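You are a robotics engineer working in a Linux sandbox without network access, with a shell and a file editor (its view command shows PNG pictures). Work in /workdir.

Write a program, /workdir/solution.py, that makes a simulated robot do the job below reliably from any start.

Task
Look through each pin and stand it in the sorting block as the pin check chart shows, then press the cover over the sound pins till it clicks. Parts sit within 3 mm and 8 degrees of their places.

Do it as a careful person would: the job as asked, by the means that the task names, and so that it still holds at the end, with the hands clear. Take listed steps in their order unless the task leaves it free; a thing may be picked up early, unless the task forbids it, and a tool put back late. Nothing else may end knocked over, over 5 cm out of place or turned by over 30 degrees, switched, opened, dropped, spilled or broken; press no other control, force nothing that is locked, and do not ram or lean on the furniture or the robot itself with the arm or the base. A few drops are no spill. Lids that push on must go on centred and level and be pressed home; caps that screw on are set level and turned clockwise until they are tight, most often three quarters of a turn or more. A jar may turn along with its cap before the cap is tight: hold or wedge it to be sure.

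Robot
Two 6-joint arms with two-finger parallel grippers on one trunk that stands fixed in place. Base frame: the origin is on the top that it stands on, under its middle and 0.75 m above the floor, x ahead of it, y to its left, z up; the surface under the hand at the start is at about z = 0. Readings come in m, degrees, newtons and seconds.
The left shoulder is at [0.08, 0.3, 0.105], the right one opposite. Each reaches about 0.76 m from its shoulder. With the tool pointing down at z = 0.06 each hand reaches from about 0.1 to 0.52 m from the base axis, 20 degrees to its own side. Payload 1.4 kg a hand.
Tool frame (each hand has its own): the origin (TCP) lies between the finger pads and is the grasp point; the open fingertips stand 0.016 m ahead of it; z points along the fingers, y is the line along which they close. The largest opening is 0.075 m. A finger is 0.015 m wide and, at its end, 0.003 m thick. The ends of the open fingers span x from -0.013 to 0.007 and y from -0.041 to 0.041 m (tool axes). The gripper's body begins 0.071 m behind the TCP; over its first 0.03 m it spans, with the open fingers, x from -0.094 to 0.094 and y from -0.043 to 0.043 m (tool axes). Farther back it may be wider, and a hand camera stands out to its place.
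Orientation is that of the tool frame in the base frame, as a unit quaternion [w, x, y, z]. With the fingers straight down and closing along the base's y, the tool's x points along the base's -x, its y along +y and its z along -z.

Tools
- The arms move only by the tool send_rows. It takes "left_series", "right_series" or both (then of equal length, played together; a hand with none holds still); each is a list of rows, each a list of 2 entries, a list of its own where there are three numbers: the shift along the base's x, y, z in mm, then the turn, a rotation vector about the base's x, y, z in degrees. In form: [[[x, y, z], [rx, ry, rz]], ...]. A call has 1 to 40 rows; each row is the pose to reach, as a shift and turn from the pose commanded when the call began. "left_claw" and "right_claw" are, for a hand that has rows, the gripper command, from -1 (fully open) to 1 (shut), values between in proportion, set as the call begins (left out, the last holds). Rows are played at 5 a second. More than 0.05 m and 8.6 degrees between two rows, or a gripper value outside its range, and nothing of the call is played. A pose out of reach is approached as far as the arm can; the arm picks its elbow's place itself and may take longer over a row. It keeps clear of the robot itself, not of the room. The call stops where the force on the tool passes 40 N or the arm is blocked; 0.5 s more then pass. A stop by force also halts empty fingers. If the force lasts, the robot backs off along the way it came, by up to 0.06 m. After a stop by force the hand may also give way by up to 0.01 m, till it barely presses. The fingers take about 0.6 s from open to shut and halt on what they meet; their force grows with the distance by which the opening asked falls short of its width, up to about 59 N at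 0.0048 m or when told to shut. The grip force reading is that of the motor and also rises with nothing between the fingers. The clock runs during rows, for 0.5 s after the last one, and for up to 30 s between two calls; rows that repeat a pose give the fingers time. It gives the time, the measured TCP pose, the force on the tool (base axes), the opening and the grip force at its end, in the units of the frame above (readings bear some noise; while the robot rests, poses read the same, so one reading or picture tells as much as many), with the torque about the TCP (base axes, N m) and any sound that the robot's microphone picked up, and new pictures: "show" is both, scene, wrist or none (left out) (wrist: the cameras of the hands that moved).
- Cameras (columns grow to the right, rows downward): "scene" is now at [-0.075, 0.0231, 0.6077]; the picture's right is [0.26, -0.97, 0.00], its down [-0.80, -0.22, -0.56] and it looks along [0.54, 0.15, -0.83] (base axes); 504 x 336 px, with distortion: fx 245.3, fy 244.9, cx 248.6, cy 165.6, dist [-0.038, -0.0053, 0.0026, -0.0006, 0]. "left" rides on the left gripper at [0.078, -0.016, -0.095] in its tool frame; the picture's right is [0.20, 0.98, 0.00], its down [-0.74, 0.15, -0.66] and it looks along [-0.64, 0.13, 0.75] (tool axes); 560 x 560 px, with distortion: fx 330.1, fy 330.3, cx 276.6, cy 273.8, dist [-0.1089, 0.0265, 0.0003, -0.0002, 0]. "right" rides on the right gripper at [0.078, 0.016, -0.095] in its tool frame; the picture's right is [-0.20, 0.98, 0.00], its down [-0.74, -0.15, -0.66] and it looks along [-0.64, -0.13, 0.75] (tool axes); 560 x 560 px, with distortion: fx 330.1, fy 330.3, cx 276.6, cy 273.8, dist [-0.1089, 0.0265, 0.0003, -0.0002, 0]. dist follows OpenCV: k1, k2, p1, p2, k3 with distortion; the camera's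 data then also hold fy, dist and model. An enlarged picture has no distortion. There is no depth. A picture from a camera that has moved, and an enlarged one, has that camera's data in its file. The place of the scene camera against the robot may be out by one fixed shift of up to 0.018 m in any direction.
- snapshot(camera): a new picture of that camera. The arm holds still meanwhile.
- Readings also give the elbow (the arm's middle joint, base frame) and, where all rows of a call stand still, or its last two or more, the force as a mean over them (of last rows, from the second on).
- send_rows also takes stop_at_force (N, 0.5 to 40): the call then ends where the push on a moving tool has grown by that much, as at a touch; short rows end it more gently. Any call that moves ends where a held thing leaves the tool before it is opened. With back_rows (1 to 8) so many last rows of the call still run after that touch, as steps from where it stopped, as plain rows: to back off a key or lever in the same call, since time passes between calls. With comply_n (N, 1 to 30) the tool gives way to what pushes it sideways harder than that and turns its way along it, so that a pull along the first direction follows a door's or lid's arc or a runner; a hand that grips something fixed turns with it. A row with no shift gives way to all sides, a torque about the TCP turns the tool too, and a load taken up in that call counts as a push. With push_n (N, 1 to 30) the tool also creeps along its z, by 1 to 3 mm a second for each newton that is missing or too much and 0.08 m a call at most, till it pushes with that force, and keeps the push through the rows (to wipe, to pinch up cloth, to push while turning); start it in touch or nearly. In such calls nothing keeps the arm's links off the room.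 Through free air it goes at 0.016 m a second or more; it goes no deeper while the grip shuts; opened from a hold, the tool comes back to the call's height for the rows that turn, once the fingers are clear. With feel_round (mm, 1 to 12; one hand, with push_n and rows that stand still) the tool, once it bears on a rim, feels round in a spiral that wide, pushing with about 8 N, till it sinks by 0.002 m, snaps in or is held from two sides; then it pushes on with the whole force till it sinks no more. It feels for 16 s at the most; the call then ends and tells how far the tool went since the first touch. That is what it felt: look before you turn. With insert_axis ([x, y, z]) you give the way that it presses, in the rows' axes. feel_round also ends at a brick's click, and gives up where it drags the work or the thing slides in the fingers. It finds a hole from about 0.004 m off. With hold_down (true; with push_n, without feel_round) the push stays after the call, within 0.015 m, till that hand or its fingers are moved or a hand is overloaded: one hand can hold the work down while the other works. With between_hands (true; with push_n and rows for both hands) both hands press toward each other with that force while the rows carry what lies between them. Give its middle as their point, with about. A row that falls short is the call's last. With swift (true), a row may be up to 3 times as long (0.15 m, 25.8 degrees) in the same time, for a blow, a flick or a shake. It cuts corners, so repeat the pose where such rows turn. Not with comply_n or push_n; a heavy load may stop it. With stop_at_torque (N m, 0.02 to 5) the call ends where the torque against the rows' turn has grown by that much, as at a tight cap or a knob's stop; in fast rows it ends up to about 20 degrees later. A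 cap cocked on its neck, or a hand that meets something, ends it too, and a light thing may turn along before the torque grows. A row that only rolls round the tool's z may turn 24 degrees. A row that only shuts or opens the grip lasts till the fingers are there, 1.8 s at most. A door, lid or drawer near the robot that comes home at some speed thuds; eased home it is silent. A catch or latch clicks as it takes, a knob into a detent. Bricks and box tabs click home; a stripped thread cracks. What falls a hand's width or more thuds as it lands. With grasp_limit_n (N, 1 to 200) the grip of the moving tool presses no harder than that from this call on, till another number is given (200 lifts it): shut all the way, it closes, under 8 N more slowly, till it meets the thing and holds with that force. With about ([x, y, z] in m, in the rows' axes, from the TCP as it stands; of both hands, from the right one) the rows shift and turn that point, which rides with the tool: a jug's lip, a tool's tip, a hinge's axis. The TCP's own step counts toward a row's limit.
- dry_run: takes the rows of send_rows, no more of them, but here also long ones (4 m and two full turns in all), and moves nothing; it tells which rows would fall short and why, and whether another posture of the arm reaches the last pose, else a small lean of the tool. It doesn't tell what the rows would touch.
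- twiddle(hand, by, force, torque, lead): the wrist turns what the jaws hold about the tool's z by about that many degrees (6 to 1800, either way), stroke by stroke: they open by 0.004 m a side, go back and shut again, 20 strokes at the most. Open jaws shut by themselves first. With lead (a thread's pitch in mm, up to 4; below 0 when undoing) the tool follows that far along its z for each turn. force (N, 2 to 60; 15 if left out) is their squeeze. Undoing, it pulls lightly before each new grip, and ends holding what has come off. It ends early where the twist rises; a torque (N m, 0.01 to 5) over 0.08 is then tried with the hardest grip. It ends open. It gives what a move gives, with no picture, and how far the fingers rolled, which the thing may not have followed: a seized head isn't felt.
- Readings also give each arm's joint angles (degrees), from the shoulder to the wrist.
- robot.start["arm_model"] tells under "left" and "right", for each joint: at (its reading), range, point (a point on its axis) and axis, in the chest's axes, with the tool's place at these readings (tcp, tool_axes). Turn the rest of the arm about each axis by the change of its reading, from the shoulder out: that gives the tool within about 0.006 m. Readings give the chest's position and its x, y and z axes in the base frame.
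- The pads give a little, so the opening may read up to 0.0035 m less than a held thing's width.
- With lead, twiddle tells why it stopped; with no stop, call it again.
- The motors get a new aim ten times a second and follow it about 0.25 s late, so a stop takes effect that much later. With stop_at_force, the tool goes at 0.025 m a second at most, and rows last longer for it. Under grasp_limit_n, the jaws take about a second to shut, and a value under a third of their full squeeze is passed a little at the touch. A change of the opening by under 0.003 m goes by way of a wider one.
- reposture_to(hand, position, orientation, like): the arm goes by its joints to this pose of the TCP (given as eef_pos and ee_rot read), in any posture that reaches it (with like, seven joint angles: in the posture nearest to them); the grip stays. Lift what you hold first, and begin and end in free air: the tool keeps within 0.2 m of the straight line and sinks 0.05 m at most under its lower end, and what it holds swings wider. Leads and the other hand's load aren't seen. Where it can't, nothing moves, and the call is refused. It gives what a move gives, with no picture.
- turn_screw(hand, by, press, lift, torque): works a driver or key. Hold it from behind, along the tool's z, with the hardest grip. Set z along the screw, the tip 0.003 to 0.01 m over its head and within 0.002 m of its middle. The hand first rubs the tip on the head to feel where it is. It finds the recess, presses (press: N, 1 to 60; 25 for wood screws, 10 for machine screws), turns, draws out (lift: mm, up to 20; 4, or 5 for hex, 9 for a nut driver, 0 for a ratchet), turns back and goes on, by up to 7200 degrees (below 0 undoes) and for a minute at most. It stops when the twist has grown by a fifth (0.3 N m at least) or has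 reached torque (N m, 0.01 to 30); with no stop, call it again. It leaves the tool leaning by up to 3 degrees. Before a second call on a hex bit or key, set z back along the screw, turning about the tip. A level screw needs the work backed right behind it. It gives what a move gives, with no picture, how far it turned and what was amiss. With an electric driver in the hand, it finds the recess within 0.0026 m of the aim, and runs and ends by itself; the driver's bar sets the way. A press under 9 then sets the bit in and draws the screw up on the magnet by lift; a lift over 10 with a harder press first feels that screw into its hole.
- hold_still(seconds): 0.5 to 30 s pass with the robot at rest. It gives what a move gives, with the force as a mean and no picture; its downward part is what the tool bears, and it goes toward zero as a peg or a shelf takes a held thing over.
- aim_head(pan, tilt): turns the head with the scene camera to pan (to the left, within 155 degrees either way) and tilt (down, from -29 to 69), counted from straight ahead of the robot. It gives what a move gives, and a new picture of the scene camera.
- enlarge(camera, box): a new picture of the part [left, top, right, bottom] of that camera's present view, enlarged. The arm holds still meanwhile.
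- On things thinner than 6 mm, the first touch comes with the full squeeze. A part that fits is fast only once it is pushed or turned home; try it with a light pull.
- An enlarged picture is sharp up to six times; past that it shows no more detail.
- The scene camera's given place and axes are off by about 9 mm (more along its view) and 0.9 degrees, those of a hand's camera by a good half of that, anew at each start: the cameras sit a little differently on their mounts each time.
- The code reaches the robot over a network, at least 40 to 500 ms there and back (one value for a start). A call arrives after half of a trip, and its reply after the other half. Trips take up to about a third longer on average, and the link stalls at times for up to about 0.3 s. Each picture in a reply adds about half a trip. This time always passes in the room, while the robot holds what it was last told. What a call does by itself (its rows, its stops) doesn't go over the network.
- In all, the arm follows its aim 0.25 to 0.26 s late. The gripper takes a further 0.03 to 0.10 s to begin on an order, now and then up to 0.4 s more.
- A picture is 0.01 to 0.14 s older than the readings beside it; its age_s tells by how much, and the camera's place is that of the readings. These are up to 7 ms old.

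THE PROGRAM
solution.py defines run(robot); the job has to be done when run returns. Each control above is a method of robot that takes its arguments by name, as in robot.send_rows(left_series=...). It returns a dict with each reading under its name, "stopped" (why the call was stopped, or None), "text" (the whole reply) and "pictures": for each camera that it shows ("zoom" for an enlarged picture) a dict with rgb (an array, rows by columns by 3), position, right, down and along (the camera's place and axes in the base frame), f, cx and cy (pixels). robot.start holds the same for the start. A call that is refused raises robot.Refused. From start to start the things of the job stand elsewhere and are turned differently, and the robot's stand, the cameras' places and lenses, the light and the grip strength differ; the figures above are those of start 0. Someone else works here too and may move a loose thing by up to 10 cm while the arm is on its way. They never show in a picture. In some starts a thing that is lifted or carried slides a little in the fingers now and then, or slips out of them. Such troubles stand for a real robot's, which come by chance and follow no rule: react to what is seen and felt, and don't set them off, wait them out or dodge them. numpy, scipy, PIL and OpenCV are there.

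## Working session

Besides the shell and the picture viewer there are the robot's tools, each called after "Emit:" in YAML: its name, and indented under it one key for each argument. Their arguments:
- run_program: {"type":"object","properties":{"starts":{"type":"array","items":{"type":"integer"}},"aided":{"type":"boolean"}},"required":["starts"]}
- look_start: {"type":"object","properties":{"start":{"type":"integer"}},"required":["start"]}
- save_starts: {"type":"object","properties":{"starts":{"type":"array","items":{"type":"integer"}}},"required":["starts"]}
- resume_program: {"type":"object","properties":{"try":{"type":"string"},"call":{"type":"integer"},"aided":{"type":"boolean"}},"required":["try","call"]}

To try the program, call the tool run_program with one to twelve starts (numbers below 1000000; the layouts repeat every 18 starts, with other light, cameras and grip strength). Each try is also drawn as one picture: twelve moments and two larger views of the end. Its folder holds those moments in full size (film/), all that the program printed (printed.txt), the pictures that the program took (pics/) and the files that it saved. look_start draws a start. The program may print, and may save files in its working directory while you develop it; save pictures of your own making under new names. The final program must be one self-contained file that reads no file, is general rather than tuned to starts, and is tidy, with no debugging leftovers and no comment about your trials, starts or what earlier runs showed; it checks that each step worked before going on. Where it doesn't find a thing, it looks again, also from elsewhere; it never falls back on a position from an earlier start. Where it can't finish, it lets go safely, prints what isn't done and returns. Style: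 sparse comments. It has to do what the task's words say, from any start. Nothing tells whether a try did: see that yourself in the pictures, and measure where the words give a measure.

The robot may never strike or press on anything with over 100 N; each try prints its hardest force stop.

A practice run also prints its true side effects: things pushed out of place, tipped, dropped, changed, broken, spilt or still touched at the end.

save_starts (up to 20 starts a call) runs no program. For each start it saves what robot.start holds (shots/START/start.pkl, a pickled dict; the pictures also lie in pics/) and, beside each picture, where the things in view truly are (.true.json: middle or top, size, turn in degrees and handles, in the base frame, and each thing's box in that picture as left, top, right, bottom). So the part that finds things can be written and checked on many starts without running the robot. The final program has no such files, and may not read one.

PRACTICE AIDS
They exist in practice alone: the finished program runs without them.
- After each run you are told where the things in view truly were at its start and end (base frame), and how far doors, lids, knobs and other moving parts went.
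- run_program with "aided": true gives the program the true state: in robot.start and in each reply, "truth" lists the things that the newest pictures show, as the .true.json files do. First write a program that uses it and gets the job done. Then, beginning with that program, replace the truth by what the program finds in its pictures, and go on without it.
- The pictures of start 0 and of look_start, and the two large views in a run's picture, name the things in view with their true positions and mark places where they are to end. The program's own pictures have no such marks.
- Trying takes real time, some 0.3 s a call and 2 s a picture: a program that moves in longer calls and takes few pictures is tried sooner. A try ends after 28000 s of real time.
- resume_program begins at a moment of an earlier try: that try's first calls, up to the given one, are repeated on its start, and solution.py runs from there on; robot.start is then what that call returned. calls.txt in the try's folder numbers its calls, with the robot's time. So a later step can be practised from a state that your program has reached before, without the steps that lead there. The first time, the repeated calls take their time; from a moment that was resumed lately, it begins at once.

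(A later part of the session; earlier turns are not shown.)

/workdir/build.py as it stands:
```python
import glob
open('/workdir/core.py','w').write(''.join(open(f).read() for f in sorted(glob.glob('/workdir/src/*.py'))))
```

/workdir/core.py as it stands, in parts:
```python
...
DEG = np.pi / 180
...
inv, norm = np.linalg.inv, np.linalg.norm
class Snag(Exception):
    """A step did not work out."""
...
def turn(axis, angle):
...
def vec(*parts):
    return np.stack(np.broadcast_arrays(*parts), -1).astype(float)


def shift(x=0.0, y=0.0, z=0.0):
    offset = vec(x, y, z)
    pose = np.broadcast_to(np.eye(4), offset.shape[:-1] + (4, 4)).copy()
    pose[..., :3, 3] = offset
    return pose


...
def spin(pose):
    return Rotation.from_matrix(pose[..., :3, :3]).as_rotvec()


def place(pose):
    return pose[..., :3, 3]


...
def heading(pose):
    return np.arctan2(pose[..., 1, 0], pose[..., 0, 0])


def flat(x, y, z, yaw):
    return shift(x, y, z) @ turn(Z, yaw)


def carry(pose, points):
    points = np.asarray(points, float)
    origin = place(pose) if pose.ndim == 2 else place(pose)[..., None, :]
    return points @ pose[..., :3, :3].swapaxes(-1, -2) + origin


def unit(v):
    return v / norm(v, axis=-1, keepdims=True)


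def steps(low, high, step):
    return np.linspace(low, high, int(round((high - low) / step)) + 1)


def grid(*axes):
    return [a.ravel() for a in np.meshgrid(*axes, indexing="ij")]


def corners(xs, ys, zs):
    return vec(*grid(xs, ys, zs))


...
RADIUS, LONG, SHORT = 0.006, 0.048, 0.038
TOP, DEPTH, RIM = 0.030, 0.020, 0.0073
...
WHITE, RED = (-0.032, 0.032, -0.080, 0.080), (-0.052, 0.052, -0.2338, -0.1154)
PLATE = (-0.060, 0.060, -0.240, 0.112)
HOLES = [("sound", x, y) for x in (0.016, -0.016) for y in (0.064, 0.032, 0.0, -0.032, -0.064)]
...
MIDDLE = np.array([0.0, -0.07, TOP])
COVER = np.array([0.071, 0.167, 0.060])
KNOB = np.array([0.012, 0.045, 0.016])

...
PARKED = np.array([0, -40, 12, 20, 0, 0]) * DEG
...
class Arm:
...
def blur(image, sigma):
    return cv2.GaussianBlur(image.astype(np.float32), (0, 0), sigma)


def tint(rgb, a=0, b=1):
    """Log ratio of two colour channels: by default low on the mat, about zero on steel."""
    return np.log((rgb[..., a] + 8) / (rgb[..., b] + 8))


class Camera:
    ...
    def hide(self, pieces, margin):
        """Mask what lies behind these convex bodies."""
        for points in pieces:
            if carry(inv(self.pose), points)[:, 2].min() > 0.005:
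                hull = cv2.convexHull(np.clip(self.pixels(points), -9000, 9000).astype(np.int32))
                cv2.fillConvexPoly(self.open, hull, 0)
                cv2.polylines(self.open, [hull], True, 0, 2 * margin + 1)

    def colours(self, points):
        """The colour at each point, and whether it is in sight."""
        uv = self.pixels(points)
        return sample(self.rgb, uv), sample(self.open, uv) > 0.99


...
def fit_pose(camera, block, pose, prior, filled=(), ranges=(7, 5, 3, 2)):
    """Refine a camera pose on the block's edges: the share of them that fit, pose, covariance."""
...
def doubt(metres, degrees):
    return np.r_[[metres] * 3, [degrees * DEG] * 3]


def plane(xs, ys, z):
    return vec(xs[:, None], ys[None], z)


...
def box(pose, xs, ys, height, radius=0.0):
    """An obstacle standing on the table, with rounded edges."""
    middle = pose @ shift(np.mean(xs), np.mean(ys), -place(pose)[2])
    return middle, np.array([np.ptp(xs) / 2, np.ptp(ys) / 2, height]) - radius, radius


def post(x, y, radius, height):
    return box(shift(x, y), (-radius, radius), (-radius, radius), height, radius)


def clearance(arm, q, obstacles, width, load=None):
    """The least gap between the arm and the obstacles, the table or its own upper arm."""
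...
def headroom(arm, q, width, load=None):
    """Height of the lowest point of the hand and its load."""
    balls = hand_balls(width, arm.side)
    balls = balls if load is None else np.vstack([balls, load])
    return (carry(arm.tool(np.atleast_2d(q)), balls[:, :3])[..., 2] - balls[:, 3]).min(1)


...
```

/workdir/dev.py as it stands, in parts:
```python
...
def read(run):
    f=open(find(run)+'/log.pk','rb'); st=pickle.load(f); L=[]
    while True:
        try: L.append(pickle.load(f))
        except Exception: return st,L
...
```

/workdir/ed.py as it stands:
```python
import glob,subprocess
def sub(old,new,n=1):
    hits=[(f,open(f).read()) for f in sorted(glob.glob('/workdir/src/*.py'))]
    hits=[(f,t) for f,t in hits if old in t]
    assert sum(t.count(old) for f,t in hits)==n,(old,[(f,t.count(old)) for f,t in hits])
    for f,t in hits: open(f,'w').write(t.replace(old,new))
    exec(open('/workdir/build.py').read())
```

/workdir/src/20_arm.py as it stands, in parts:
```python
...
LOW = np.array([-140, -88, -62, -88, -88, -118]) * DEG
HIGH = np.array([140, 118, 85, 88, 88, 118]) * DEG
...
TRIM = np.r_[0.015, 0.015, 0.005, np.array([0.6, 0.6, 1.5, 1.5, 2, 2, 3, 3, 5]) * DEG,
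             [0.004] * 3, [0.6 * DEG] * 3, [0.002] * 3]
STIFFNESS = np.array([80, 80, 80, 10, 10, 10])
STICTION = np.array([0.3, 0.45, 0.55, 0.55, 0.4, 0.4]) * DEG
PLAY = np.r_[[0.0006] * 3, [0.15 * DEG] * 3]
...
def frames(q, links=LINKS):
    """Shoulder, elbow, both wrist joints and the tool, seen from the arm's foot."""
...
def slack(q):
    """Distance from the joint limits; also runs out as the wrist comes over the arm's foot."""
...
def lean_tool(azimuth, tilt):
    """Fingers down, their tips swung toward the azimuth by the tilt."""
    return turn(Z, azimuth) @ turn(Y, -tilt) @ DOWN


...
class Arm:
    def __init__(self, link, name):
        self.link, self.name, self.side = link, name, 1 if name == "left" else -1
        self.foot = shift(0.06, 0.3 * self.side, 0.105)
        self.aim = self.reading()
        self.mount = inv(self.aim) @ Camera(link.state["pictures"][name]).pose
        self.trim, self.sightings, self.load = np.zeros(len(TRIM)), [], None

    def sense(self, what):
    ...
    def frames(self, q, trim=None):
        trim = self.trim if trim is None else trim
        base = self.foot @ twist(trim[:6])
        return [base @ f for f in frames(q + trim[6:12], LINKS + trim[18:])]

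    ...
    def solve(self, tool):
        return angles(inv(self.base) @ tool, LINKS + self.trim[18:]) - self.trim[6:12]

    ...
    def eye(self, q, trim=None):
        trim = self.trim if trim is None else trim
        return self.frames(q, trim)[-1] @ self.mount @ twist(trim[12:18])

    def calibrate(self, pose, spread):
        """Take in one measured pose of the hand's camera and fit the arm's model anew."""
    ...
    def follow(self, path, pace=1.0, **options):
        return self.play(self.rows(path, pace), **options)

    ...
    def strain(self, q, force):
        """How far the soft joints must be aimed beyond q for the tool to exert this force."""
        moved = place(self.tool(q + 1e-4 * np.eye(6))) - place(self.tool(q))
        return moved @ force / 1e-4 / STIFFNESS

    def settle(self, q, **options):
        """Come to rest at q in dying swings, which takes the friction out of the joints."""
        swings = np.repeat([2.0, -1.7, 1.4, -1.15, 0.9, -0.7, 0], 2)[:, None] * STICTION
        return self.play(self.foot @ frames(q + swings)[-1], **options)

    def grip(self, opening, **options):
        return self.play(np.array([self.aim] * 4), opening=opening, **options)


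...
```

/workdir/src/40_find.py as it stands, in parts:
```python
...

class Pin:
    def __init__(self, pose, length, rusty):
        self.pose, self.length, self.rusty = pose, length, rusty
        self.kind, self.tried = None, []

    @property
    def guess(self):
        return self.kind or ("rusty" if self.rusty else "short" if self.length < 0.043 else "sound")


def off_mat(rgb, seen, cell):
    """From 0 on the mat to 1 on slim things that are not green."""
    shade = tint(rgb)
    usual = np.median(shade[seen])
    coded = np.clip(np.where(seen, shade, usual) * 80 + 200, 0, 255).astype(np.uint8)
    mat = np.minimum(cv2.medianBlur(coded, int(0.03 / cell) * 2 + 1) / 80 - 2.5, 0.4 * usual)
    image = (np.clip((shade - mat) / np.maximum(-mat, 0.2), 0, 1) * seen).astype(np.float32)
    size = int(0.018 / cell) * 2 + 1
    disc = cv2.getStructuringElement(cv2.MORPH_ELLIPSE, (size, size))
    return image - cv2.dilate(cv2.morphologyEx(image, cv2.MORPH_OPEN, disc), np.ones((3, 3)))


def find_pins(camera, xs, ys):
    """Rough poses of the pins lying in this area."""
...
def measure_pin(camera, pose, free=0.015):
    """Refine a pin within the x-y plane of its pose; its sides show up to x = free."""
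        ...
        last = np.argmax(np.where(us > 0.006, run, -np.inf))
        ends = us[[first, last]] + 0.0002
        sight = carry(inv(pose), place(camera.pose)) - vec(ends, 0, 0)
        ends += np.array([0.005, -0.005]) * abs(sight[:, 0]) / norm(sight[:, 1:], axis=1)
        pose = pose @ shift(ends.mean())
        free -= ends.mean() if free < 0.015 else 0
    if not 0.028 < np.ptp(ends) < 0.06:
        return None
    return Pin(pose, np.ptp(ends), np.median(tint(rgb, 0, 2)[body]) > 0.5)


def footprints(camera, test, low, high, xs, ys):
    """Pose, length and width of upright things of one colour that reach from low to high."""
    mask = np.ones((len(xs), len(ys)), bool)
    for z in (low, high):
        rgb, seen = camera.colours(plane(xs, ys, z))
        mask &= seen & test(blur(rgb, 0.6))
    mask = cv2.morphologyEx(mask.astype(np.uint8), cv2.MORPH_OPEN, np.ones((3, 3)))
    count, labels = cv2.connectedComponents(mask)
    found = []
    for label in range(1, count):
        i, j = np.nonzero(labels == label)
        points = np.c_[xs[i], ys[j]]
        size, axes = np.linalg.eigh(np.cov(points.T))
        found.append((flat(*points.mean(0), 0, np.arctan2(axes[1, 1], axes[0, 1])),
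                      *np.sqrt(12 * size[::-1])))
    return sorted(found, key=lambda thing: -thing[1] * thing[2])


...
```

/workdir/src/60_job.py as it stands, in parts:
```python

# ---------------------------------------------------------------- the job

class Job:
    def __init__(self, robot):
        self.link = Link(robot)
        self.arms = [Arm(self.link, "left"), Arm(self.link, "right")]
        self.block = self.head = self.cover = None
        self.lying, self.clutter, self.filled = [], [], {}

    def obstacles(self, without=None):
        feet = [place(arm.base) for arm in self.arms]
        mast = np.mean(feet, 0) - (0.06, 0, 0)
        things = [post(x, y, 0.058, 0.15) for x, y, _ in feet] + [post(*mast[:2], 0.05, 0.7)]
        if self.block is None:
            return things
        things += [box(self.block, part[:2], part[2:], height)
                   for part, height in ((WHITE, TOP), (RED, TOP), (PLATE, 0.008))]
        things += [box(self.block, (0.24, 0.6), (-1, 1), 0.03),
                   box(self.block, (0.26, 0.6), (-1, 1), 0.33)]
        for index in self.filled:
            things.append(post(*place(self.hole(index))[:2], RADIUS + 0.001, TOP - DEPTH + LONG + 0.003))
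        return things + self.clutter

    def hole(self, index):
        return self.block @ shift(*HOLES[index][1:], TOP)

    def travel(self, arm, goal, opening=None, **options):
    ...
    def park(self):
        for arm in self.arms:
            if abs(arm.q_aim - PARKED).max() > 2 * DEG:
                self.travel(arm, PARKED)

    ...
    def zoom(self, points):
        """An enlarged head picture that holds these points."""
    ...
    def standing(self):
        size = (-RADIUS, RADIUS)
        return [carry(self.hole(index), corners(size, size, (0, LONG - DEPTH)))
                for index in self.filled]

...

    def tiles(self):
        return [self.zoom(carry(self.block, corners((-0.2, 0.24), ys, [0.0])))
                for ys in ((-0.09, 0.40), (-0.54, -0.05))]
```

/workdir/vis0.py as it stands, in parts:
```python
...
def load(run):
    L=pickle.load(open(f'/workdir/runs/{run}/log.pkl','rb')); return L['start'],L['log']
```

View /workdir/tmp/a.png

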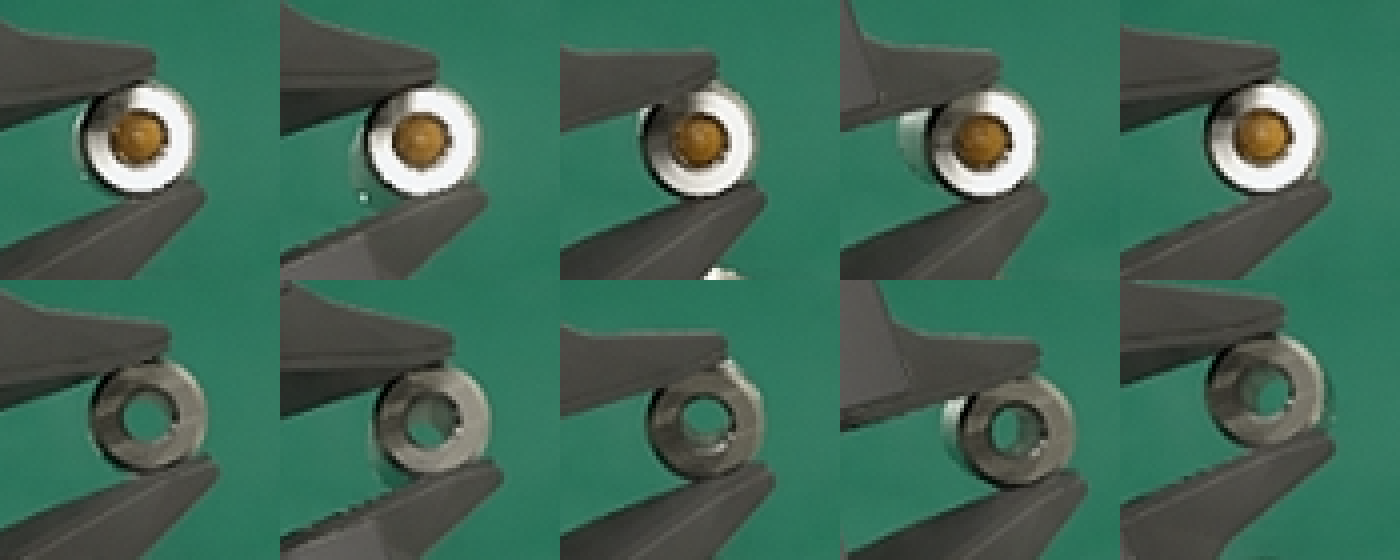

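```bash
cd /workdir; python3 - <<'EOF'
from ed import sub
t=open('src/20_arm.py').read()
a=t.index("    def settle(self"); b=t.index("    def grip(self, opening")
t=t[:a]+'''    def steer(self, q, pace=0.4, **options):
        """A short move that ends on q: each joint is aimed ahead by what holds it back."""
        now, sag = self.q, self.strain(q, (0, 0, self.weight))
        way, pull = np.sign(q - now) * (abs(q - now) > 0.08 * DEG), self.q_aim - now - sag
        lead = sag + np.where(way, way * np.clip(way * pull, STICTION, 3 * STICTION),
                              np.clip(pull, -STICTION, STICTION))
        return self.follow([now + lead, q + lead], pace, **options)

    def above(self, tool, height=0.045):
        """Joint angles over a pose; at a joint's limit the hand leans a little instead."""
        return np.clip(self.solve(shift(z=height) @ tool), LOW + 3 * DEG, HIGH - 3 * DEG)

    def take(self, held=None, balls=None, weight=0.0):
        """Note what is in the fingers: its pose in the tool's frame, its bulk and its weight."""
        self.held, self.weight = held, weight
        self.load = None if held is None else np.c_[carry(held, balls[:, :3]), balls[:, 3]]

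'''+t[b:]
t=t.replace("STICTION = np.array([0.3, 0.45, 0.55, 0.55, 0.4, 0.4]) * DEG","STICTION = np.array([0.15, 0.3, 0.35, 0.3, 0.2, 0.2]) * DEG")
t=t.replace("        self.trim, self.sightings, self.load = np.zeros(len(TRIM)), [], None\n","        self.trim, self.sightings = np.zeros(len(TRIM)), []\n        self.take()\n")
open('src/20_arm.py','w').write(t)

t=open('src/40_find.py').read()
a=t.index("class Pin:"); b=t.index("def off_mat")
t=t[:a]+'''class Pin:
    def __init__(self, pose, length=LONG, rusty=False):
        self.pose, self.length, self.rusty = pose, length, rusty
        self.blocked, self.sure, self.failures = False, False, 0

    @property
    def kind(self):
        if self.rusty:
            return "rusty"
        return "short" if self.length == SHORT else "blocked" if self.blocked else "sound"

    @property
    def balls(self):
        return vec(steps(-1, 1, 0.4) * (self.length / 2 - RADIUS), 0, 0, RADIUS)

    def near(self, pins, reach=0.02):
        gaps = [norm(place(pin.pose) - place(self.pose)) for pin in pins]
        return pins[np.argmin(gaps)] if gaps and min(gaps) < reach else None


'''+t[b:]
t=t.replace("    return Pin(pose, np.ptp(ends), np.median(tint(rgb, 0, 2)[body]) > 0.5)","    return Pin(pose, SHORT if np.ptp(ends) < 0.043 else LONG, np.median(shade[body]) > 0.25)")
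t=t.replace('''def footprints(''','''def read_bore(camera, end):
    """Look at a pin end-on: is its bore blocked (True), clear (False), or neither (None)?"""
    cell = 0.0003
    across = steps(-0.018, 0.018, cell)
    rgb, _ = camera.colours(carry(end, vec(0, across[:, None], across[None])))
    rgb = blur(rgb, 1.2)
    green = np.clip(tint(rgb) / min(np.percentile(tint(rgb), 20), -0.2), 0, 1)
    gold = np.clip(tint(rgb, 0, 2) - np.median(tint(rgb, 0, 2)[abs(green - 0.1) < 0.3]), 0, 1)
    inner = slice(20, -20)

    def spot(image):
        ring = [np.roll(image, (round(r * np.cos(a)), round(r * np.sin(a))), (0, 1))
                for a in np.arange(12) * np.pi / 6 for r in (0.0042 / cell,)]
        return (blur(image, 0.0006 / cell) - np.max(ring, 0))[inner, inner].max()

    clear, plug = spot(green), spot(gold)
    return None if (clear > 0.45) == (plug > 0.4) else bool(plug > 0.4)


def footprints(''')
open('src/40_find.py','w').write(t)

t=open('src/60_job.py').read()
t=t.replace("class Job:\n",'class Bench:\n    """What is known about the table, and moving about over it."""\n\n')
t=t.replace("# ---------------------------------------------------------------- the job","# ---------------------------------------------------------------- the bench")
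t=t.replace('''        self.block = self.head = self.cover = None
        self.lying, self.clutter, self.filled = [], [], {}
''','''        self.block = self.head = self.cover = self.bare = self.spots = None
        self.lying, self.bars, self.ghosts, self.filled = [], [], [], {}
''')
t=t.replace('''        for index in self.filled:
            things.append(post(*place(self.hole(index))[:2], RADIUS + 0.001, TOP - DEPTH + LONG + 0.003))
        return things + self.clutter
''','''        things += [post(*place(self.hole(index))[:2], RADIUS + 0.0005, TOP - DEPTH + pin.length + 0.002)
                   for index, pin in self.filled.items()]
        things += [box(pin.pose, (-pin.length / 2, pin.length / 2), (-RADIUS, RADIUS), 2 * RADIUS, 0.004)
                   for pin in self.lying if pin is not without]
        return things + self.clutter()

    def clutter(self):
        if self.cover is None:
            return self.bars
        return self.bars + [box(self.cover, (-x / 2, x / 2), (-y / 2, y / 2), z)
                            for x, y, z in (COVER, KNOB)]
''')
t=t.replace('''(0, LONG - DEPTH)))
                for index in self.filled]''','''(0, pin.length - DEPTH)))
                for index, pin in self.filled.items()]''')
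a=t.index("    def tiles(self):")
t=t[:a]+'''    def tiles(self):
        return [self.zoom(carry(self.block, corners((-0.2, 0.24), ys, [0.0])))
                for ys in ((-0.09, 0.40), (-0.54, -0.05))]

    def area(self, cell):
        x, y, _ = place(self.block)
        return steps(x - 0.22, x + 0.235, cell), steps(y - 0.66, y + 0.54, cell)

    def find_clutter(self, cameras):
        """The cover, by its green handle, and any long brown bar."""
        xs, ys = self.area(0.0015)
        knobs, bars = [], []
        for camera in cameras:
            knobs += footprints(camera, knob_green, KNOB[2] - 0.017, KNOB[2] - 0.006, xs, ys)
            bars += footprints(camera, brown, 0.002, 0.028, xs, ys)
        self.bars = [box(pose, (-length / 2, length / 2), (-width / 2, width / 2), 0.033)
                     for pose, length, width in bars if length > 0.08 and width < 0.06]
        for pose, length, _ in sorted(knobs, key=lambda knob: -knob[1] * knob[2])[:3]:
            if not 0.02 < length < 0.06:
                continue
            if length < 0.04 or self.cover is None or norm(place(pose) - place(self.cover)) > 0.008:
                self.cover = self.sight_cover(pose, self.cover)
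            return

    def sight_cover(self, pose, otherwise=None):
        camera = self.zoom(carry(pose, corners((-0.1, 0.1), (-0.05, 0.05), (0, KNOB[2]))))
        xs, ys = (steps(-0.06, 0.06, 0.0005) + middle for middle in place(pose)[:2])
        knobs = footprints(camera, knob_green, KNOB[2] - 0.017, KNOB[2] - 0.006, xs, ys)
        return next((pose for pose, length, _ in knobs if 0.036 < length < 0.055), otherwise)

    def mask(self, camera):
        """Hide the known things, so that only the mat and the loose pins are left."""
        feet = [carry(arm.base, corners(*size)) for arm in self.arms
                for size in (((-0.06, 0.07), (-0.1, 0.1), [-0.105]),
                             ((-0.06, 0.06), (-0.045, 0.045), (-0.105, 0.04)))]
        things = [carry(pose, corners((-x, x), (-y, y), (0, z))) for pose, (x, y, z), _ in self.clutter()]
        camera.hide(feet + things + self.standing(), 3)

    def pins_in(self, camera, xs, ys):
        """The pins in a picture; those that are only partly in sight come last."""
        pins = []
        for pose in find_pins(camera, xs, ys):
            pin = measure_pin(camera, pose)
            _, seen = camera.colours(carry(pose, plane(steps(-0.03, 0.03, 0.003), steps(-0.006, 0.006, 0.003), 0)))
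            pins.append((seen.mean() if pin else 0.0, pin or Pin(pose)))
        return pins

    def block_masked(self, camera):
        camera.hide([carry(self.block, corners(part[:2], part[2:], (0, height)))
                     for part, height in ((PLATE, 0.008), (WHITE, TOP), (RED, TOP))], 2)
        return camera

    def survey(self):
        """Bring the picture of the table up to date with the head camera."""
        self.check_holes()
        cameras = [self.block_masked(camera) for camera in self.tiles()]
        self.find_clutter(cameras)
        found, (xs, ys) = [], self.area(0.003)
        mat = np.zeros((len(xs), len(ys)), bool)
        for camera in cameras:
            self.mask(camera)
            found += self.pins_in(camera, *self.area(0.0015))
            rgb, seen = camera.colours(plane(xs, ys, 0))
            mat |= seen & (tint(rgb) < min(0.6 * np.median(tint(rgb)[seen]), -0.2))
        room = cv2.distanceTransform(np.pad(mat, 1).astype(np.uint8), cv2.DIST_L2, 3)[1:-1, 1:-1] * 0.003
        self.spots = vec(xs[:, None], ys[None], room)[::6, ::6].reshape(-1, 3)
        before, self.lying = self.lying, [pin for pin in self.lying if pin.sure]
        for quality, pin in sorted(found, key=lambda item: -item[0]):
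            if not pin.near(self.lying, 0.025) and not pin.near(self.ghosts, 0.015):
                pin.failures = max(getattr(pin.near(before), "failures", 0), 0.5 * (quality < 0.9))
                self.lying.append(pin)

    def glance(self, camera, middle, reach):
        """Take in the pins that a hand's camera shows around this point."""
        self.mask(self.block_masked(camera))
        xs, ys = (steps(-reach, reach, 0.0015) + value for value in middle[:2])
        seen = []
        for quality, pin in self.pins_in(camera, xs, ys):
            if quality > 0.8 and carry(inv(self.block), place(pin.pose))[0] < 0.235:
                old = pin.near(self.lying, 0.025)
                if old is None:
                    self.lying.append(pin)
                else:
                    old.pose, old.length, old.rusty = pin.pose, pin.length, pin.rusty
                seen.append(old or pin)
                seen[-1].sure = True
        return seen

    def check_holes(self):
        """Forget pins that do not stand where they were put."""
        camera = self.zoom(carry(self.block, corners((-0.07, 0.07), (-0.25, 0.1), (0, 0.06))))
        self.bare = self.bare or camera
        for index in list(self.filled):
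            points = carry(self.hole(index), corners([0], steps(-0.004, 0.004, 0.002),
                                                     steps(0.012, self.filled[index].length - DEPTH, 0.002)))
            change = np.log((camera.colours(points)[0] + 20) / (self.bare.colours(points)[0] + 20))
            if abs(change).max(1).mean() < 0.12:
                print(f"hole {index} is still empty")
                del self.filled[index]
'''
open('src/60_job.py','w').write(t)
sub('''COVER = np.array([0.071, 0.167, 0.060])
KNOB = np.array([0.012, 0.045, 0.016])''','''COVER, KNOB = (0.167, 0.071, 0.060), (0.045, 0.0145, 0.076)''')
open('src/70_pins.py','w').write('''

# ---------------------------------------------------------------- the pins

FAIR, OPEN, AJAR = 0.25, 0.03, 0.023


def grasp(tilt, along):
    """The tool in a lying pin's frame, its lowest fingertip corner on the table that far along."""
    return shift(along, 0, -RADIUS) @ lean_tool(0, tilt) @ shift(-0.006 * np.sign(tilt), 0, -0.016)


def end_grasp(pin, tilt=-31 * DEG):
    """By one end and from behind, so that the pin can be stood up and looked through."""
    return grasp(tilt, pin.length / 2 - 0.008)


def ease(arm, q, obstacles, width, load=None):
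    """How comfortable postures are: 1 is ample, under FAIR is not to be used."""
    merit = slack(q) / (10 * DEG)
    able = merit > FAIR
    if able.any():
        merit[able] = np.minimum(merit[able], clearance(arm, q[able], obstacles, width, load) / 0.008)
    return np.minimum(merit, 1 + 0.05 * merit)


class Sorter(Bench):
    """Takes up the pins, looks through them and stands them in the block."""

    def __init__(self, robot):
        super().__init__(robot)
        self.carried = None

    def table_ease(self, arm, tools, pin):
        obstacles = self.obstacles(without=pin)
        merit = ease(arm, arm.solve(tools), obstacles, OPEN)
        able = merit > FAIR
        for height in (0.02, 0.045) if able.any() else ():
            over = ease(arm, arm.above(tools[able], height), obstacles, OPEN)
            merit[able] = np.where(over > FAIR, merit[able], 0)
        return merit

    def pickups(self, arm, pin, by_end):
        """Ways to take the pin, best first: merit, the pin's pose (x toward the hand), the grasp."""
        tilts = np.array([-32, -29] if by_end else [-28, -15, -1, 15, 30, 45]) * DEG
        ends, tilts = grid([0, np.pi], tilts)
        grips = end_grasp(pin, tilts) if by_end else grasp(tilts, 0)
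        poses = pin.pose @ turn(Z, ends)
        merit = self.table_ease(arm, poses @ grips, pin)
        order = np.argsort(-merit + 0.2 * abs(tilts - tilts[0] * by_end))
        return [(merit[k], poses[k], grips[k]) for k in order if merit[k] > FAIR]

    def berth(self, arm, pin, grip):
        """A free hole for the pin: its index, the pin's pose at the rim and the depth to go in."""
        free = [k for k, hole in enumerate(HOLES) if hole[0] == pin.kind and k not in self.filled]
        obstacles, best = self.obstacles(without=pin), (-np.inf, None)
        upright = turn(Z, steps(0, 350, 10) * DEG) @ turn(Y, -90 * DEG) @ shift(pin.length / 2)
        for index in free:
            stands = self.hole(index) @ upright
            stands = stands[ease(arm, arm.solve(shift(z=0.036) @ stands @ grip), obstacles, AJAR) > FAIR]
            for depth in (0.015, 0.011, 0.007) if len(stands) else ():
                merit = ease(arm, arm.solve(shift(z=-depth - 0.002) @ stands @ grip), obstacles, AJAR)
                _, x, y = HOLES[index]
                score = merit.max() + 60 * depth + 40 * x + 2 * y * arm.side
                if merit.max() > FAIR and score > best[0]:
                    best = score, (index, stands[merit.argmax()], depth)
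        return best[1]

    def takers(self, pin):
        return [arm for arm in self.arms if self.berth(arm, pin, end_grasp(pin))]

    def staging(self, arm, pin, grip, takers):
        """Where to lay the pin so that one of the takers gets it by an end: merit and pose."""
        spots = self.spots[self.spots[:, 2] > 0.04][::2]
        poses = flat(spots[:, :1], spots[:, 1:2], RADIUS, steps(0, 340, 20) * DEG).reshape(-1, 4, 4)
        best = 0.0, None
        for taker, end in itertools.product(takers or [None], (0, np.pi)):
            pairs = [(arm, poses @ grip)] + [(taker, poses @ turn(Z, end) @ end_grasp(pin))] * bool(taker)
            rough = np.min([slack(who.solve(tools)) for who, tools in pairs], 0)
            some = np.argsort(-rough)[:160:2]
            merit = np.min([self.table_ease(who, tools[some], pin) for who, tools in pairs], 0)
            if len(some) and merit.max() > max(best[0], FAIR):
                best = merit.max(), poses[some[merit.argmax()]]
        return best

    def choose(self):
        """The next move: an arm, a pin and whether it is taken by an end; None if there is none."""
        takers, options = {}, []
        for pin in self.lying:
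            if pin.kind == "sound" and not any(HOLES[k][0] == "sound" and k not in self.filled
                                               for k in range(len(HOLES))):
                pin.blocked = True
            key = pin.kind, pin.length
            takers[key] = takers[key] if key in takers else self.takers(pin)
            for arm, by_end in itertools.product(self.arms if pin.failures < 5 else [], (True, False)):
                ways = self.pickups(arm, pin, by_end) if arm in takers[key] or not by_end else []
                if ways and takers[key]:
                    options.append((ways[0][0] + 1.5 * by_end - pin.failures, arm, pin, by_end, ways))
        for _, arm, pin, by_end, ways in sorted(options, key=lambda option: -option[0]):
            for _, pose, grip in ways:
                if by_end or self.staging(arm, pin, grip, takers[pin.kind, pin.length])[0] > 0.5:
                    return arm, pin, by_end, pose, grip
        return None

    def touch_down(self, arm, tool):
        """Lower the fingertips till they rest lightly on the table."""
        for depth in (0.004, 0.008, 0.012):
            arm.steer(arm.solve(shift(z=-depth) @ tool))
            height = place(arm.tool())[2] - place(tool)[2]
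            if height > 0.006:
                raise Snag("something is under the fingers")
            if height + depth > 0.0025:
                break
        arm.steer(arm.solve(shift(z=-0.001) @ arm.tool()))

    def pick(self, arm, pin, by_end, pose, grip):
        camera = self.travel(arm, arm.above(pose @ grip), opening=OPEN, look=True)
        if pin not in self.glance(camera, place(pose), 0.1):
            self.lying.remove(pin)
            self.ghosts.append(pin)
            raise Snag("the pin is not where it was seen")
        ways = [(norm(spin(inv(pose @ grip) @ p @ g)), p, g) for _, p, g in self.pickups(arm, pin, by_end)]
        change, pose, grip = min(ways, key=lambda way: way[0], default=(np.inf, None, None))
        if change > 25 * DEG:
            raise Snag("the pin cannot be taken as it lies")
        arm.steer(arm.above(pose @ grip, 0.025))
        self.touch_down(arm, pose @ grip)
        arm.grip(0, look=True)
        tool = inv(pose) @ arm.tool()
        tilt = np.arctan2(tool[0, 2], -tool[2, 2])
        grip = grasp(tilt, carry(tool, (0.006 * np.sign(tilt), 0, 0.016))[0])
        if not self.holds(arm):
            arm.grip(OPEN)
            raise Snag("the fingers missed the pin")
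        self.lying.remove(pin)
        self.carried = arm, pin
        arm.take(inv(grip), pin.balls, 0.35)
        arm.steer(arm.above(pose @ grip), look=True)

    @staticmethod
    def holds(arm):
        return 0.008 < arm.width < 0.014

    def check_grip(self, arm):
        if not self.holds(arm):
            raise Snag("the pin has left the fingers")

    def let_go(self, arm, opening):
        arm.grip(opening)
        arm.take()
        self.carried = None

    def lay_down(self, arm, pin):
        grip = inv(arm.held)
        pose = self.staging(arm, pin, grip, self.takers(pin))[1]
        pose = self.staging(arm, pin, grip, [])[1] if pose is None else pose
        if pose is None:
            raise Snag("no room to lay the pin down")
        self.travel(arm, arm.above(pose @ grip, 0.035))
        self.check_grip(arm)
        self.touch_down(arm, pose @ grip)
        self.let_go(arm, OPEN)
        pin.pose, pin.sure = pose, True
        self.lying.append(pin)
        arm.steer(arm.above(pose @ grip), 0.6)

    def lookouts(self, arm):
        """Poses in which the held pin points at the head, with plain mat behind it; best first."""
        head, spots = place(self.head.pose), self.spots[self.spots[:, 2] > 0.018][::3]
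        which, height, roll = grid(np.arange(len(spots)), (0.1, 0.13, 0.17), steps(0, 340, 20) * DEG)
        behind = spots[which] * (1, 1, 0)
        sight = unit(head - behind)
        poses = (shift(*(behind + sight * (height / sight[:, 2])[:, None]).T)
                 @ turn(Z, np.arctan2(sight[:, 1], sight[:, 0])) @ turn(Y, -np.arcsin(sight[:, 2]))
                 @ turn(X, roll))
        q = arm.solve(poses @ inv(arm.held))
        cost = norm(q - arm.q, axis=1) * 0.5 + 5 * norm(place(poses) - head, axis=1) + 8 * height
        some = np.argsort(np.where(slack(q) > 14 * DEG, cost, np.inf))[:min(400, (slack(q) > 14 * DEG).sum())]
        if not len(some):
            return []
        joints = np.stack([place(frame) for frame in arm.frames(q[some])[:4]], 1)
        limbs = np.linspace(joints[:, :-1], joints[:, 1:], 8, axis=1).reshape(len(some), -1, 3)
        aside = norm(np.cross(limbs - head, sight[some, None]), axis=-1).min(1)
        good = ((aside > 0.075) & (headroom(arm, q[some], 0.012, arm.load) > 0.035)
                & (clearance(arm, q[some], self.obstacles(), 0.012, arm.load) > 0.03))
        return poses[some[good]]

    def look_through(self, arm, pin):
        poses = self.lookouts(arm)
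        if not len(poses):
            raise Snag("no place to look through the pin")
        self.travel(arm, arm.solve(poses[0] @ inv(arm.held)))
        for pitch, yaw in ((0, 0), (4, 0), (-4, 0), (0, 4), (0, -4), (8, 0), (-8, 0)):
            self.check_grip(arm)
            arm.steer(arm.solve(poses[0] @ turn(Y, pitch * DEG) @ turn(Z, yaw * DEG) @ inv(arm.held)), look=True)
            end = arm.tool() @ arm.held @ shift(pin.length / 2)
            blocked = read_bore(self.zoom(place(end)[None]), end)
            if blocked is not None:
                pin.blocked = blocked
                return
        raise Snag("the bore could not be seen")

    def sight_block(self, arm, camera, pin):
        """What the hand's camera makes of the arm's error here, as a move in the room."""
        size = (-RADIUS - 0.001, RADIUS + 0.001)
        camera.hide(self.standing() + [carry(arm.tool() @ arm.held, corners((-0.026, 0.026), size, size))], 3)
        share, pose, spread = fit_pose(camera, self.block, camera.pose, doubt(0.003, 0.7), self.filled, (8, 6, 4, 2))
        if share < 0.55:
            return np.eye(4)
        arm.calibrate(pose, spread)
        return pose @ inv(arm.eye(arm.q))

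    def stand(self, arm, pin, index, pose, depth):
        camera = self.travel(arm, arm.solve(shift(z=0.036) @ pose @ inv(arm.held)), look=True)
        self.check_grip(arm)
        pose = inv(self.sight_block(arm, camera, pin)) @ pose

        def tool(height, aside):
            return shift(z=height) @ pose @ shift(0, *aside) @ inv(arm.held)

        def tip():
            return carry(inv(pose) @ arm.tool() @ arm.held, (-pin.length / 2, 0, 0)) + (pin.length / 2, 0, 0)

        for aside in 0.0025 * np.array([(0, 0), (0, 1), (0, -1), (1, 0), (-1, 0), (0, 2), (0, -2)]):
            for _ in range(3):
                arm.steer(arm.solve(tool(0.005, aside)), look=True)
                if norm(tip()[1:] - aside) < 0.0007:
                    break
            self.check_grip(arm)
            arm.steer(arm.solve(tool(-depth, aside)), 0.15, look=True)
            if tip()[0] < -0.6 * depth:
                self.let_go(arm, AJAR)
                self.filled[index] = pin
                arm.steer(arm.solve(tool(0.036, aside)), look=True)
                return
        arm.steer(arm.solve(tool(0.036, (0, 0))))
        raise Snag("the pin did not go into its hole")

    def move_pin(self, arm, pin, by_end, pose, grip):
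        pin.failures += 1
        self.pick(arm, pin, by_end, pose, grip)
        if by_end:
            self.look_through(arm, pin)
            berth = self.berth(arm, pin, inv(arm.held))
            if berth:
                return self.stand(arm, pin, *berth)
        self.lay_down(arm, pin)
        pin.failures -= 0.7

    def rest(self):
        """Put down what is still held and bring the arms out of the way."""
        if self.carried and self.holds(self.carried[0]):
            self.lay_down(*self.carried)
        elif self.carried:
            self.let_go(self.carried[0], OPEN)
        self.park()

    def sort(self):
        for _ in range(80):
            try:
                self.rest()
                self.survey()
                if len(self.filled) == len(HOLES):
                    return
                move = self.choose()
                if move is None:
                    return
                self.move_pin(*move)
            except Snag as snag:
                print(snag)
''')
exec(open('build.py').read())
EOF
python3 -c "import core"
```

```text
(no output)
```

```bash
cd /workdir; python3 - <<'EOF'
import json,glob
for k in range(18):
    T={}
    for f in glob.glob(f'shots/{k}/pics/*.true.json'):
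        for t in json.load(open(f))['things']: T[tuple(t.get('centre',t.get('top',[0])))]=t
    print(k,sum(t['name'].endswith('pin') for t in T.values()),[(t['name'],t['centre'],t['yaw']) for t in T.values() if not t['name'].endswith('pin')])
EOF
```

```text
0 15 [('dust cover', [0.437, 0.1, 0.038], 54.0)]
1 12 [('dust cover', [0.432, -0.259, 0.038], 93.0), ('short stop bar', [0.44, 0.175, 0.015], -88.0), ('pin check chart', [0.651, -0.16, 0.153], -94.0), ('lot box', [0.66, -0.5, 0.03], -87.0)]
2 15 [('dust cover', [0.443, -0.094, 0.038], 109.0)]
3 14 [('dust cover', [0.418, -0.12, 0.038], -97.0), ('short stop bar', [0.44, 0.175, 0.015], -88.0)]
4 12 [('dust cover', [0.452, 0.04, 0.038], -122.0), ('short stop bar', [0.44, 0.475, 0.015], -88.0), ('pin check chart', [0.65, 0.194, 0.153], -88.0), ('lot box', [0.66, -0.34, 0.03], -92.0)]
5 14 [('dust cover', [0.432, -0.161, 0.038], -88.0), ('short stop bar', [0.44, 0.175, 0.015], -88.0)]
6 14 [('dust cover', [0.406, 0.042, 0.038], 87.0), ('short stop bar', [0.44, 0.275, 0.015], -88.0)]
7 14 [('dust cover', [0.457, -0.016, 0.038], 99.0), ('short stop bar', [0.44, 0.275, 0.015], -88.0)]
8 14 [('dust cover', [0.423, -0.033, 0.038], 76.0), ('short stop bar', [0.44, 0.275, 0.015], -88.0)]
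9 14 [('dust cover', [0.128, 0.027, 0.038], 101.0), ('short stop bar', [0.44, 0.375, 0.015], -88.0)]
10 15 [('dust cover', [0.448, -0.083, 0.038], -100.0)]
11 14 [('dust cover', [0.45, -0.195, 0.038], -80.0), ('short stop bar', [0.44, 0.175, 0.015], -88.0)]
12 13 [('dust cover', [0.449, -0.195, 0.038], 93.0), ('short stop bar', [0.44, 0.175, 0.015], -88.0), ('pin check chart', [0.616, -0.151, 0.153], -89.0)]
13 14 [('dust cover', [0.443, 0.091, 0.038], -102.0), ('short stop bar', [0.44, 0.325, 0.015], -88.0)]
14 14 [('dust cover', [0.421, -0.148, 0.038], 81.0), ('short stop bar', [0.44, 0.175, 0.015], -88.0)]
15 15 [('dust cover', [0.438, -0.331, 0.038], -91.0)]
16 14 [('dust cover', [0.413, 0.084, 0.038], 93.0), ('short stop bar', [0.44, 0.375, 0.015], -88.0)]
17 14 [('dust cover', [0.411, -0.034, 0.038], -88.0), ('short stop bar', [0.44, 0.275, 0.015], -88.0)]
```

```bash
cd /workdir; cat > tmp/sim.py <<'EOF'
import os; os.environ['OMP_NUM_THREADS']='1'
import sys; sys.path.insert(0,'/workdir')
import pickle,json,glob,time,core
from core import *
BY=[.115,-.085,.015,-.085,.215,-.085,.015,.015,.015,.115,.015,-.085,-.085,.065,-.085,-.185,.115,.015]
class R: start=pickle.load(open('/workdir/shots/0/start.pkl','rb')); Refused=KeyError
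def play(s,poses,opening=None,look=False,**o):
    s.aim=poses[-1]; st=s.link.state; st[s.name+'_eef_pos']=place(s.aim); st[s.name+'_ee_rot']=np.roll(Rotation.from_matrix(s.aim[:3,:3]).as_quat(),1)
    if opening is not None: st[s.name+'_gripper_width']=max(opening,.011)
def steer(s,q,pace=0,**o):
    if not slack(q)>0: print('  !steer out of range',round(float(slack(q))/DEG,1))
    play(s,[s.foot@frames(q)[-1]],**o)
Arm.play=play; Arm.steer=steer
class S(getattr(core,'Job',Sorter)):
    def __init__(s,k,seed):
        R.start=dict(R.start); super().__init__(R); rng=np.random.default_rng(seed); s.rng=rng
        T={}
        for f in glob.glob(f'/workdir/shots/{k}/pics/*.true.json'):
            for t in json.load(open(f))['things']: T[tuple(t['centre'])]=t
        s.block=flat(.29,BY[k],0,0); c=[t for t in T.values() if t['name']=='dust cover'][0]; s.cover=flat(*c['centre'][:2],0,c['yaw']*DEG)
        s.bars=[box(flat(.44,BY[k]+.26,0,-88*DEG),(-.117,.117),(-.015,.015),.033)]
        s.head=type('C',(),dict(pose=shift(-.075,0,.607)))
        need=['hollow']*10+['blocked']*2+['rusty']*2+['short']
        def add(n,x,y,yaw): p=Pin(flat(x,y,RADIUS,yaw),SHORT if n=='short' else LONG,n=='rusty'); p.true=n; s.lying.append(p); need.remove(n)
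        for t in T.values():
            if t['name'].endswith('pin'): add(t['name'].split()[0],*t['centre'][:2],(t['yaw']+90)*DEG)
        for a in s.arms: a.play([a.foot@frames(PARKED)[-1]],opening=.075)
        def spot(ok):
            s.survey(); c=s.spots[(s.spots[:,2]>.045)&ok(s.spots)]; return c[rng.integers(len(c)),:2]
        while need: add(need[0],*spot(lambda p:(p[:,0]>.12)&(p[:,0]<.47)&(abs(p[:,1])<.45)),rng.uniform(-.8,.8))
        if seed:
            for p in s.lying:
                if rng.random()<.3:
                    try: p.pose=flat(*spot(lambda q:norm(q[:,:2]-place(p.pose)[:2],axis=1)<.1),RADIUS,heading(p.pose)+rng.uniform(-.6,.6))
                    except ValueError: pass
        s.log=[]
    def survey(s):
        xs,ys=s.area(.018); P=plane(xs,ys,.003).reshape(-1,3); room=np.min([P[:,0]-.09,.53-P[:,0],.40-(P[:,1]-place(s.block)[1]),.54+(P[:,1]-place(s.block)[1])],0)
        for pose,half,r in s.obstacles()+[box(shift(.1,y),(-.1,.1),(-.09,.12) if y>0 else (-.12,.09),.1) for y in(.3,-.3)]:
            room=np.minimum(room,norm(np.maximum(abs(carry(inv(pose),P))-half,0),axis=1)-r)
        s.spots=np.c_[P[:,:2],room]
    def glance(s,c,m,r): return s.lying
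    def touch_down(s,a,t): a.steer(a.solve(t))
    def sight_block(s,*a): return np.eye(4)
    def zoom(s,p): core.read_bore=lambda c,e: s.carried[1].true=='blocked'
    def move_pin(s,arm,pin,by_end,*a):
        n=len(s.filled); 
        try: super().move_pin(arm,pin,by_end,*a)
        finally: s.log.append(arm.name[0].upper()+str(list(s.filled)[-1]) if len(s.filled)>n else arm.name[0]+('e' if by_end else '-'))
    def stand(s,arm,pin,i,pose,depth): s.depths.append(depth); super().stand(arm,pin,i,pose,depth)
if __name__=='__main__':
  seed=int(sys.argv[1])
  for k in map(int,sys.argv[2:]):
    t=time.time(); s=S(k,seed); s.depths=[]; s.sort(); print(k,len(s.filled),' '.join(s.log),[round(d*1000) for d in s.depths if d<.015],[(p.true,place(p.pose)[:2].round(2),round(heading(p.pose)/DEG)) for p in s.lying],round(time.time()-t),flush=True)
EOF
(timeout 500 python3 tmp/sim.py 0 0 1 2 3 4 5 6 7 8 > tmp/s1.txt 2>&1 &  timeout 500 python3 tmp/sim.py 0 9 10 11 12 13 14 15 16 17 > tmp/s2.txt 2>&1; wait); uniq -c tmp/s1.txt | cut -c1-400 | head -60; uniq -c tmp/s2.txt | cut -c1-400| head -60
```

```text
      1 Traceback (most recent call last):
      1   File "/workdir/tmp/sim.py", line 54, in <module>
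      1     t=time.time(); s=S(k,seed); s.depths=[]; s.sort(); print(k,len(s.filled),' '.join(s.log),[round(d*1000) for d in s.depths if d<.015],[(p.true,place(p.pose)[:2].round(2),round(heading(p.pose)/DEG)) for p in s.lying],round(time.time()-t),flush=True)
      1                                              ~~~~~~^^
      1   File "/workdir/core.py", line 1225, in sort
      1     self.move_pin(*move)
      1     ~~~~~~~~~~~~~^^^^^^^
      1   File "/workdir/tmp/sim.py", line 48, in move_pin
      1     try: super().move_pin(arm,pin,by_end,*a)
      1          ~~~~~~~~~~~~~~~~^^^^^^^^^^^^^^^^^^^
      1   File "/workdir/core.py", line 1200, in move_pin
      1     self.look_through(arm, pin)
      1     ~~~~~~~~~~~~~~~~~^^^^^^^^^^
      1   File "/workdir/core.py", line 1154, in look_through
      1     blocked = read_bore(self.zoom(place(end)[None]), end)
      1   File "/workdir/core.py", line 614, in read_bore
      1     rgb, _ = camera.colours(carry(end, vec(0, across[:, None], across[None])))
      1              ^^^^^^^^^^^^^^
      1 AttributeError: 'NoneType' object has no attribute 'colours'
      1 Traceback (most recent call last):
      1   File "/workdir/tmp/sim.py", line 54, in <module>
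      1     t=time.time(); s=S(k,seed); s.depths=[]; s.sort(); print(k,len(s.filled),' '.join(s.log),[round(d*1000) for d in s.depths if d<.015],[(p.true,place(p.pose)[:2].round(2),round(heading(p.pose)/DEG)) for p in s.lying],round(time.time()-t),flush=True)
      1                                              ~~~~~~^^
      1   File "/workdir/core.py", line 1225, in sort
      1     self.move_pin(*move)
      1     ~~~~~~~~~~~~~^^^^^^^
      1   File "/workdir/tmp/sim.py", line 48, in move_pin
      1     try: super().move_pin(arm,pin,by_end,*a)
      1          ~~~~~~~~~~~~~~~~^^^^^^^^^^^^^^^^^^^
      1   File "/workdir/core.py", line 1200, in move_pin
      1     self.look_through(arm, pin)
      1     ~~~~~~~~~~~~~~~~~^^^^^^^^^^
      1   File "/workdir/core.py", line 1154, in look_through
      1     blocked = read_bore(self.zoom(place(end)[None]), end)
      1   File "/workdir/core.py", line 614, in read_bore
      1     rgb, _ = camera.colours(carry(end, vec(0, across[:, None], across[None])))
      1              ^^^^^^^^^^^^^^
      1 AttributeError: 'NoneType' object has no attribute 'colours'
```

```bash
cd /workdir; sed -i "s/    def zoom(s,p): core.read_bore=.*/    def zoom(s,p): return s/; s/^Arm.play=play; /core.read_bore=lambda s,e: s.carried[1].true=='blocked'; Arm.play=play; /" tmp/sim.py
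cat > tmp/sim.sh <<'EOF'
cd /workdir; (timeout 550 python3 tmp/sim.py $1 0 1 2 3 4 5 6 7 8 > tmp/s1.txt 2>&1 &  timeout 550 python3 tmp/sim.py $1 9 10 11 12 13 14 15 16 17 > tmp/s2.txt 2>&1; wait); cat tmp/s1.txt tmp/s2.txt | uniq -c | cut -c5-330 | head -70
EOF
bash tmp/sim.sh 0
```

```text
  1 Traceback (most recent call last):
  1     m, n = a.shape[-2:]
  1     ^^^^
  1 ValueError: not enough values to unpack (expected 2, got 0)
  1 
  1 During handling of the above exception, another exception occurred:
  1 
  1 Traceback (most recent call last):
  1   File "/workdir/tmp/sim.py", line 54, in <module>
  1     t=time.time(); s=S(k,seed); s.depths=[]; s.sort(); print(k,len(s.filled),' '.join(s.log),[round(d*1000) for d in s.depths if d<.015],[(p.true,place(p.pose)[:2].round(2),round(heading(p.pose)/DEG)) for p in s.lying],round(time.time()-t),flush=True)
  1                                              ~~~~~~^^
  1   File "/workdir/core.py", line 1225, in sort
  1     self.move_pin(*move)
  1     ~~~~~~~~~~~~~^^^^^^^
  1   File "/workdir/tmp/sim.py", line 48, in move_pin
  1     try: super().move_pin(arm,pin,by_end,*a)
  1          ~~~~~~~~~~~~~~~~^^^^^^^^^^^^^^^^^^^
  1   File "/workdir/core.py", line 1203, in move_pin
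  1     return self.stand(arm, pin, *berth)
  1            ~~~~~~~~~~^^^^^^^^^^^^^^^^^^
  1   File "/workdir/tmp/sim.py", line 50, in stand
  1     def stand(s,arm,pin,i,pose,depth): s.depths.append(depth); super().stand(arm,pin,i,pose,depth)
  1                                                                ~~~~~~~~~~~~~^^^^^^^^^^^^^^^^^^^^^^
  1   File "/workdir/core.py", line 1191, in stand
  1     arm.steer(arm.solve(tool(0.036, aside)), look=True)
  1                         ~~~~^^^^^^^^^^^^^^
  1   File "/workdir/core.py", line 1176, in tool
  1     return shift(z=height) @ pose @ shift(0, *aside) @ inv(arm.held)
  1                                                        ~~~^^^^^^^^^^
  1     _assert_stacked_square(a)
  1     ~~~~~~~~~~~~~~~~~~~~~~^^^
  1     raise LinAlgError('%d-dimensional array given. Array must be '
  1             'at least two-dimensional' % a.ndim)
  1 numpy.linalg.LinAlgError: 0-dimensional array given. Array must be at least two-dimensional
  1 Traceback (most recent call last):
  1     m, n = a.shape[-2:]
  1     ^^^^
  1 ValueError: not enough values to unpack (expected 2, got 0)
  1 
  1 During handling of the above exception, another exception occurred:
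  1 
  1 Traceback (most recent call last):
  1   File "/workdir/tmp/sim.py", line 54, in <module>
  1     t=time.time(); s=S(k,seed); s.depths=[]; s.sort(); print(k,len(s.filled),' '.join(s.log),[round(d*1000) for d in s.depths if d<.015],[(p.true,place(p.pose)[:2].round(2),round(heading(p.pose)/DEG)) for p in s.lying],round(time.time()-t),flush=True)
  1                                              ~~~~~~^^
  1   File "/workdir/core.py", line 1225, in sort
  1     self.move_pin(*move)
  1     ~~~~~~~~~~~~~^^^^^^^
  1   File "/workdir/tmp/sim.py", line 48, in move_pin
  1     try: super().move_pin(arm,pin,by_end,*a)
  1          ~~~~~~~~~~~~~~~~^^^^^^^^^^^^^^^^^^^
  1   File "/workdir/core.py", line 1203, in move_pin
  1     return self.stand(arm, pin, *berth)
  1            ~~~~~~~~~~^^^^^^^^^^^^^^^^^^
  1   File "/workdir/tmp/sim.py", line 50, in stand
  1     def stand(s,arm,pin,i,pose,depth): s.depths.append(depth); super().stand(arm,pin,i,pose,depth)
  1                                                                ~~~~~~~~~~~~~^^^^^^^^^^^^^^^^^^^^^^
  1   File "/workdir/core.py", line 1191, in stand
  1     arm.steer(arm.solve(tool(0.036, aside)), look=True)
  1                         ~~~~^^^^^^^^^^^^^^
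  1   File "/workdir/core.py", line 1176, in tool
  1     return shift(z=height) @ pose @ shift(0, *aside) @ inv(arm.held)
  1                                                        ~~~^^^^^^^^^^
  1     _assert_stacked_square(a)
  1     ~~~~~~~~~~~~~~~~~~~~~~^^^
```

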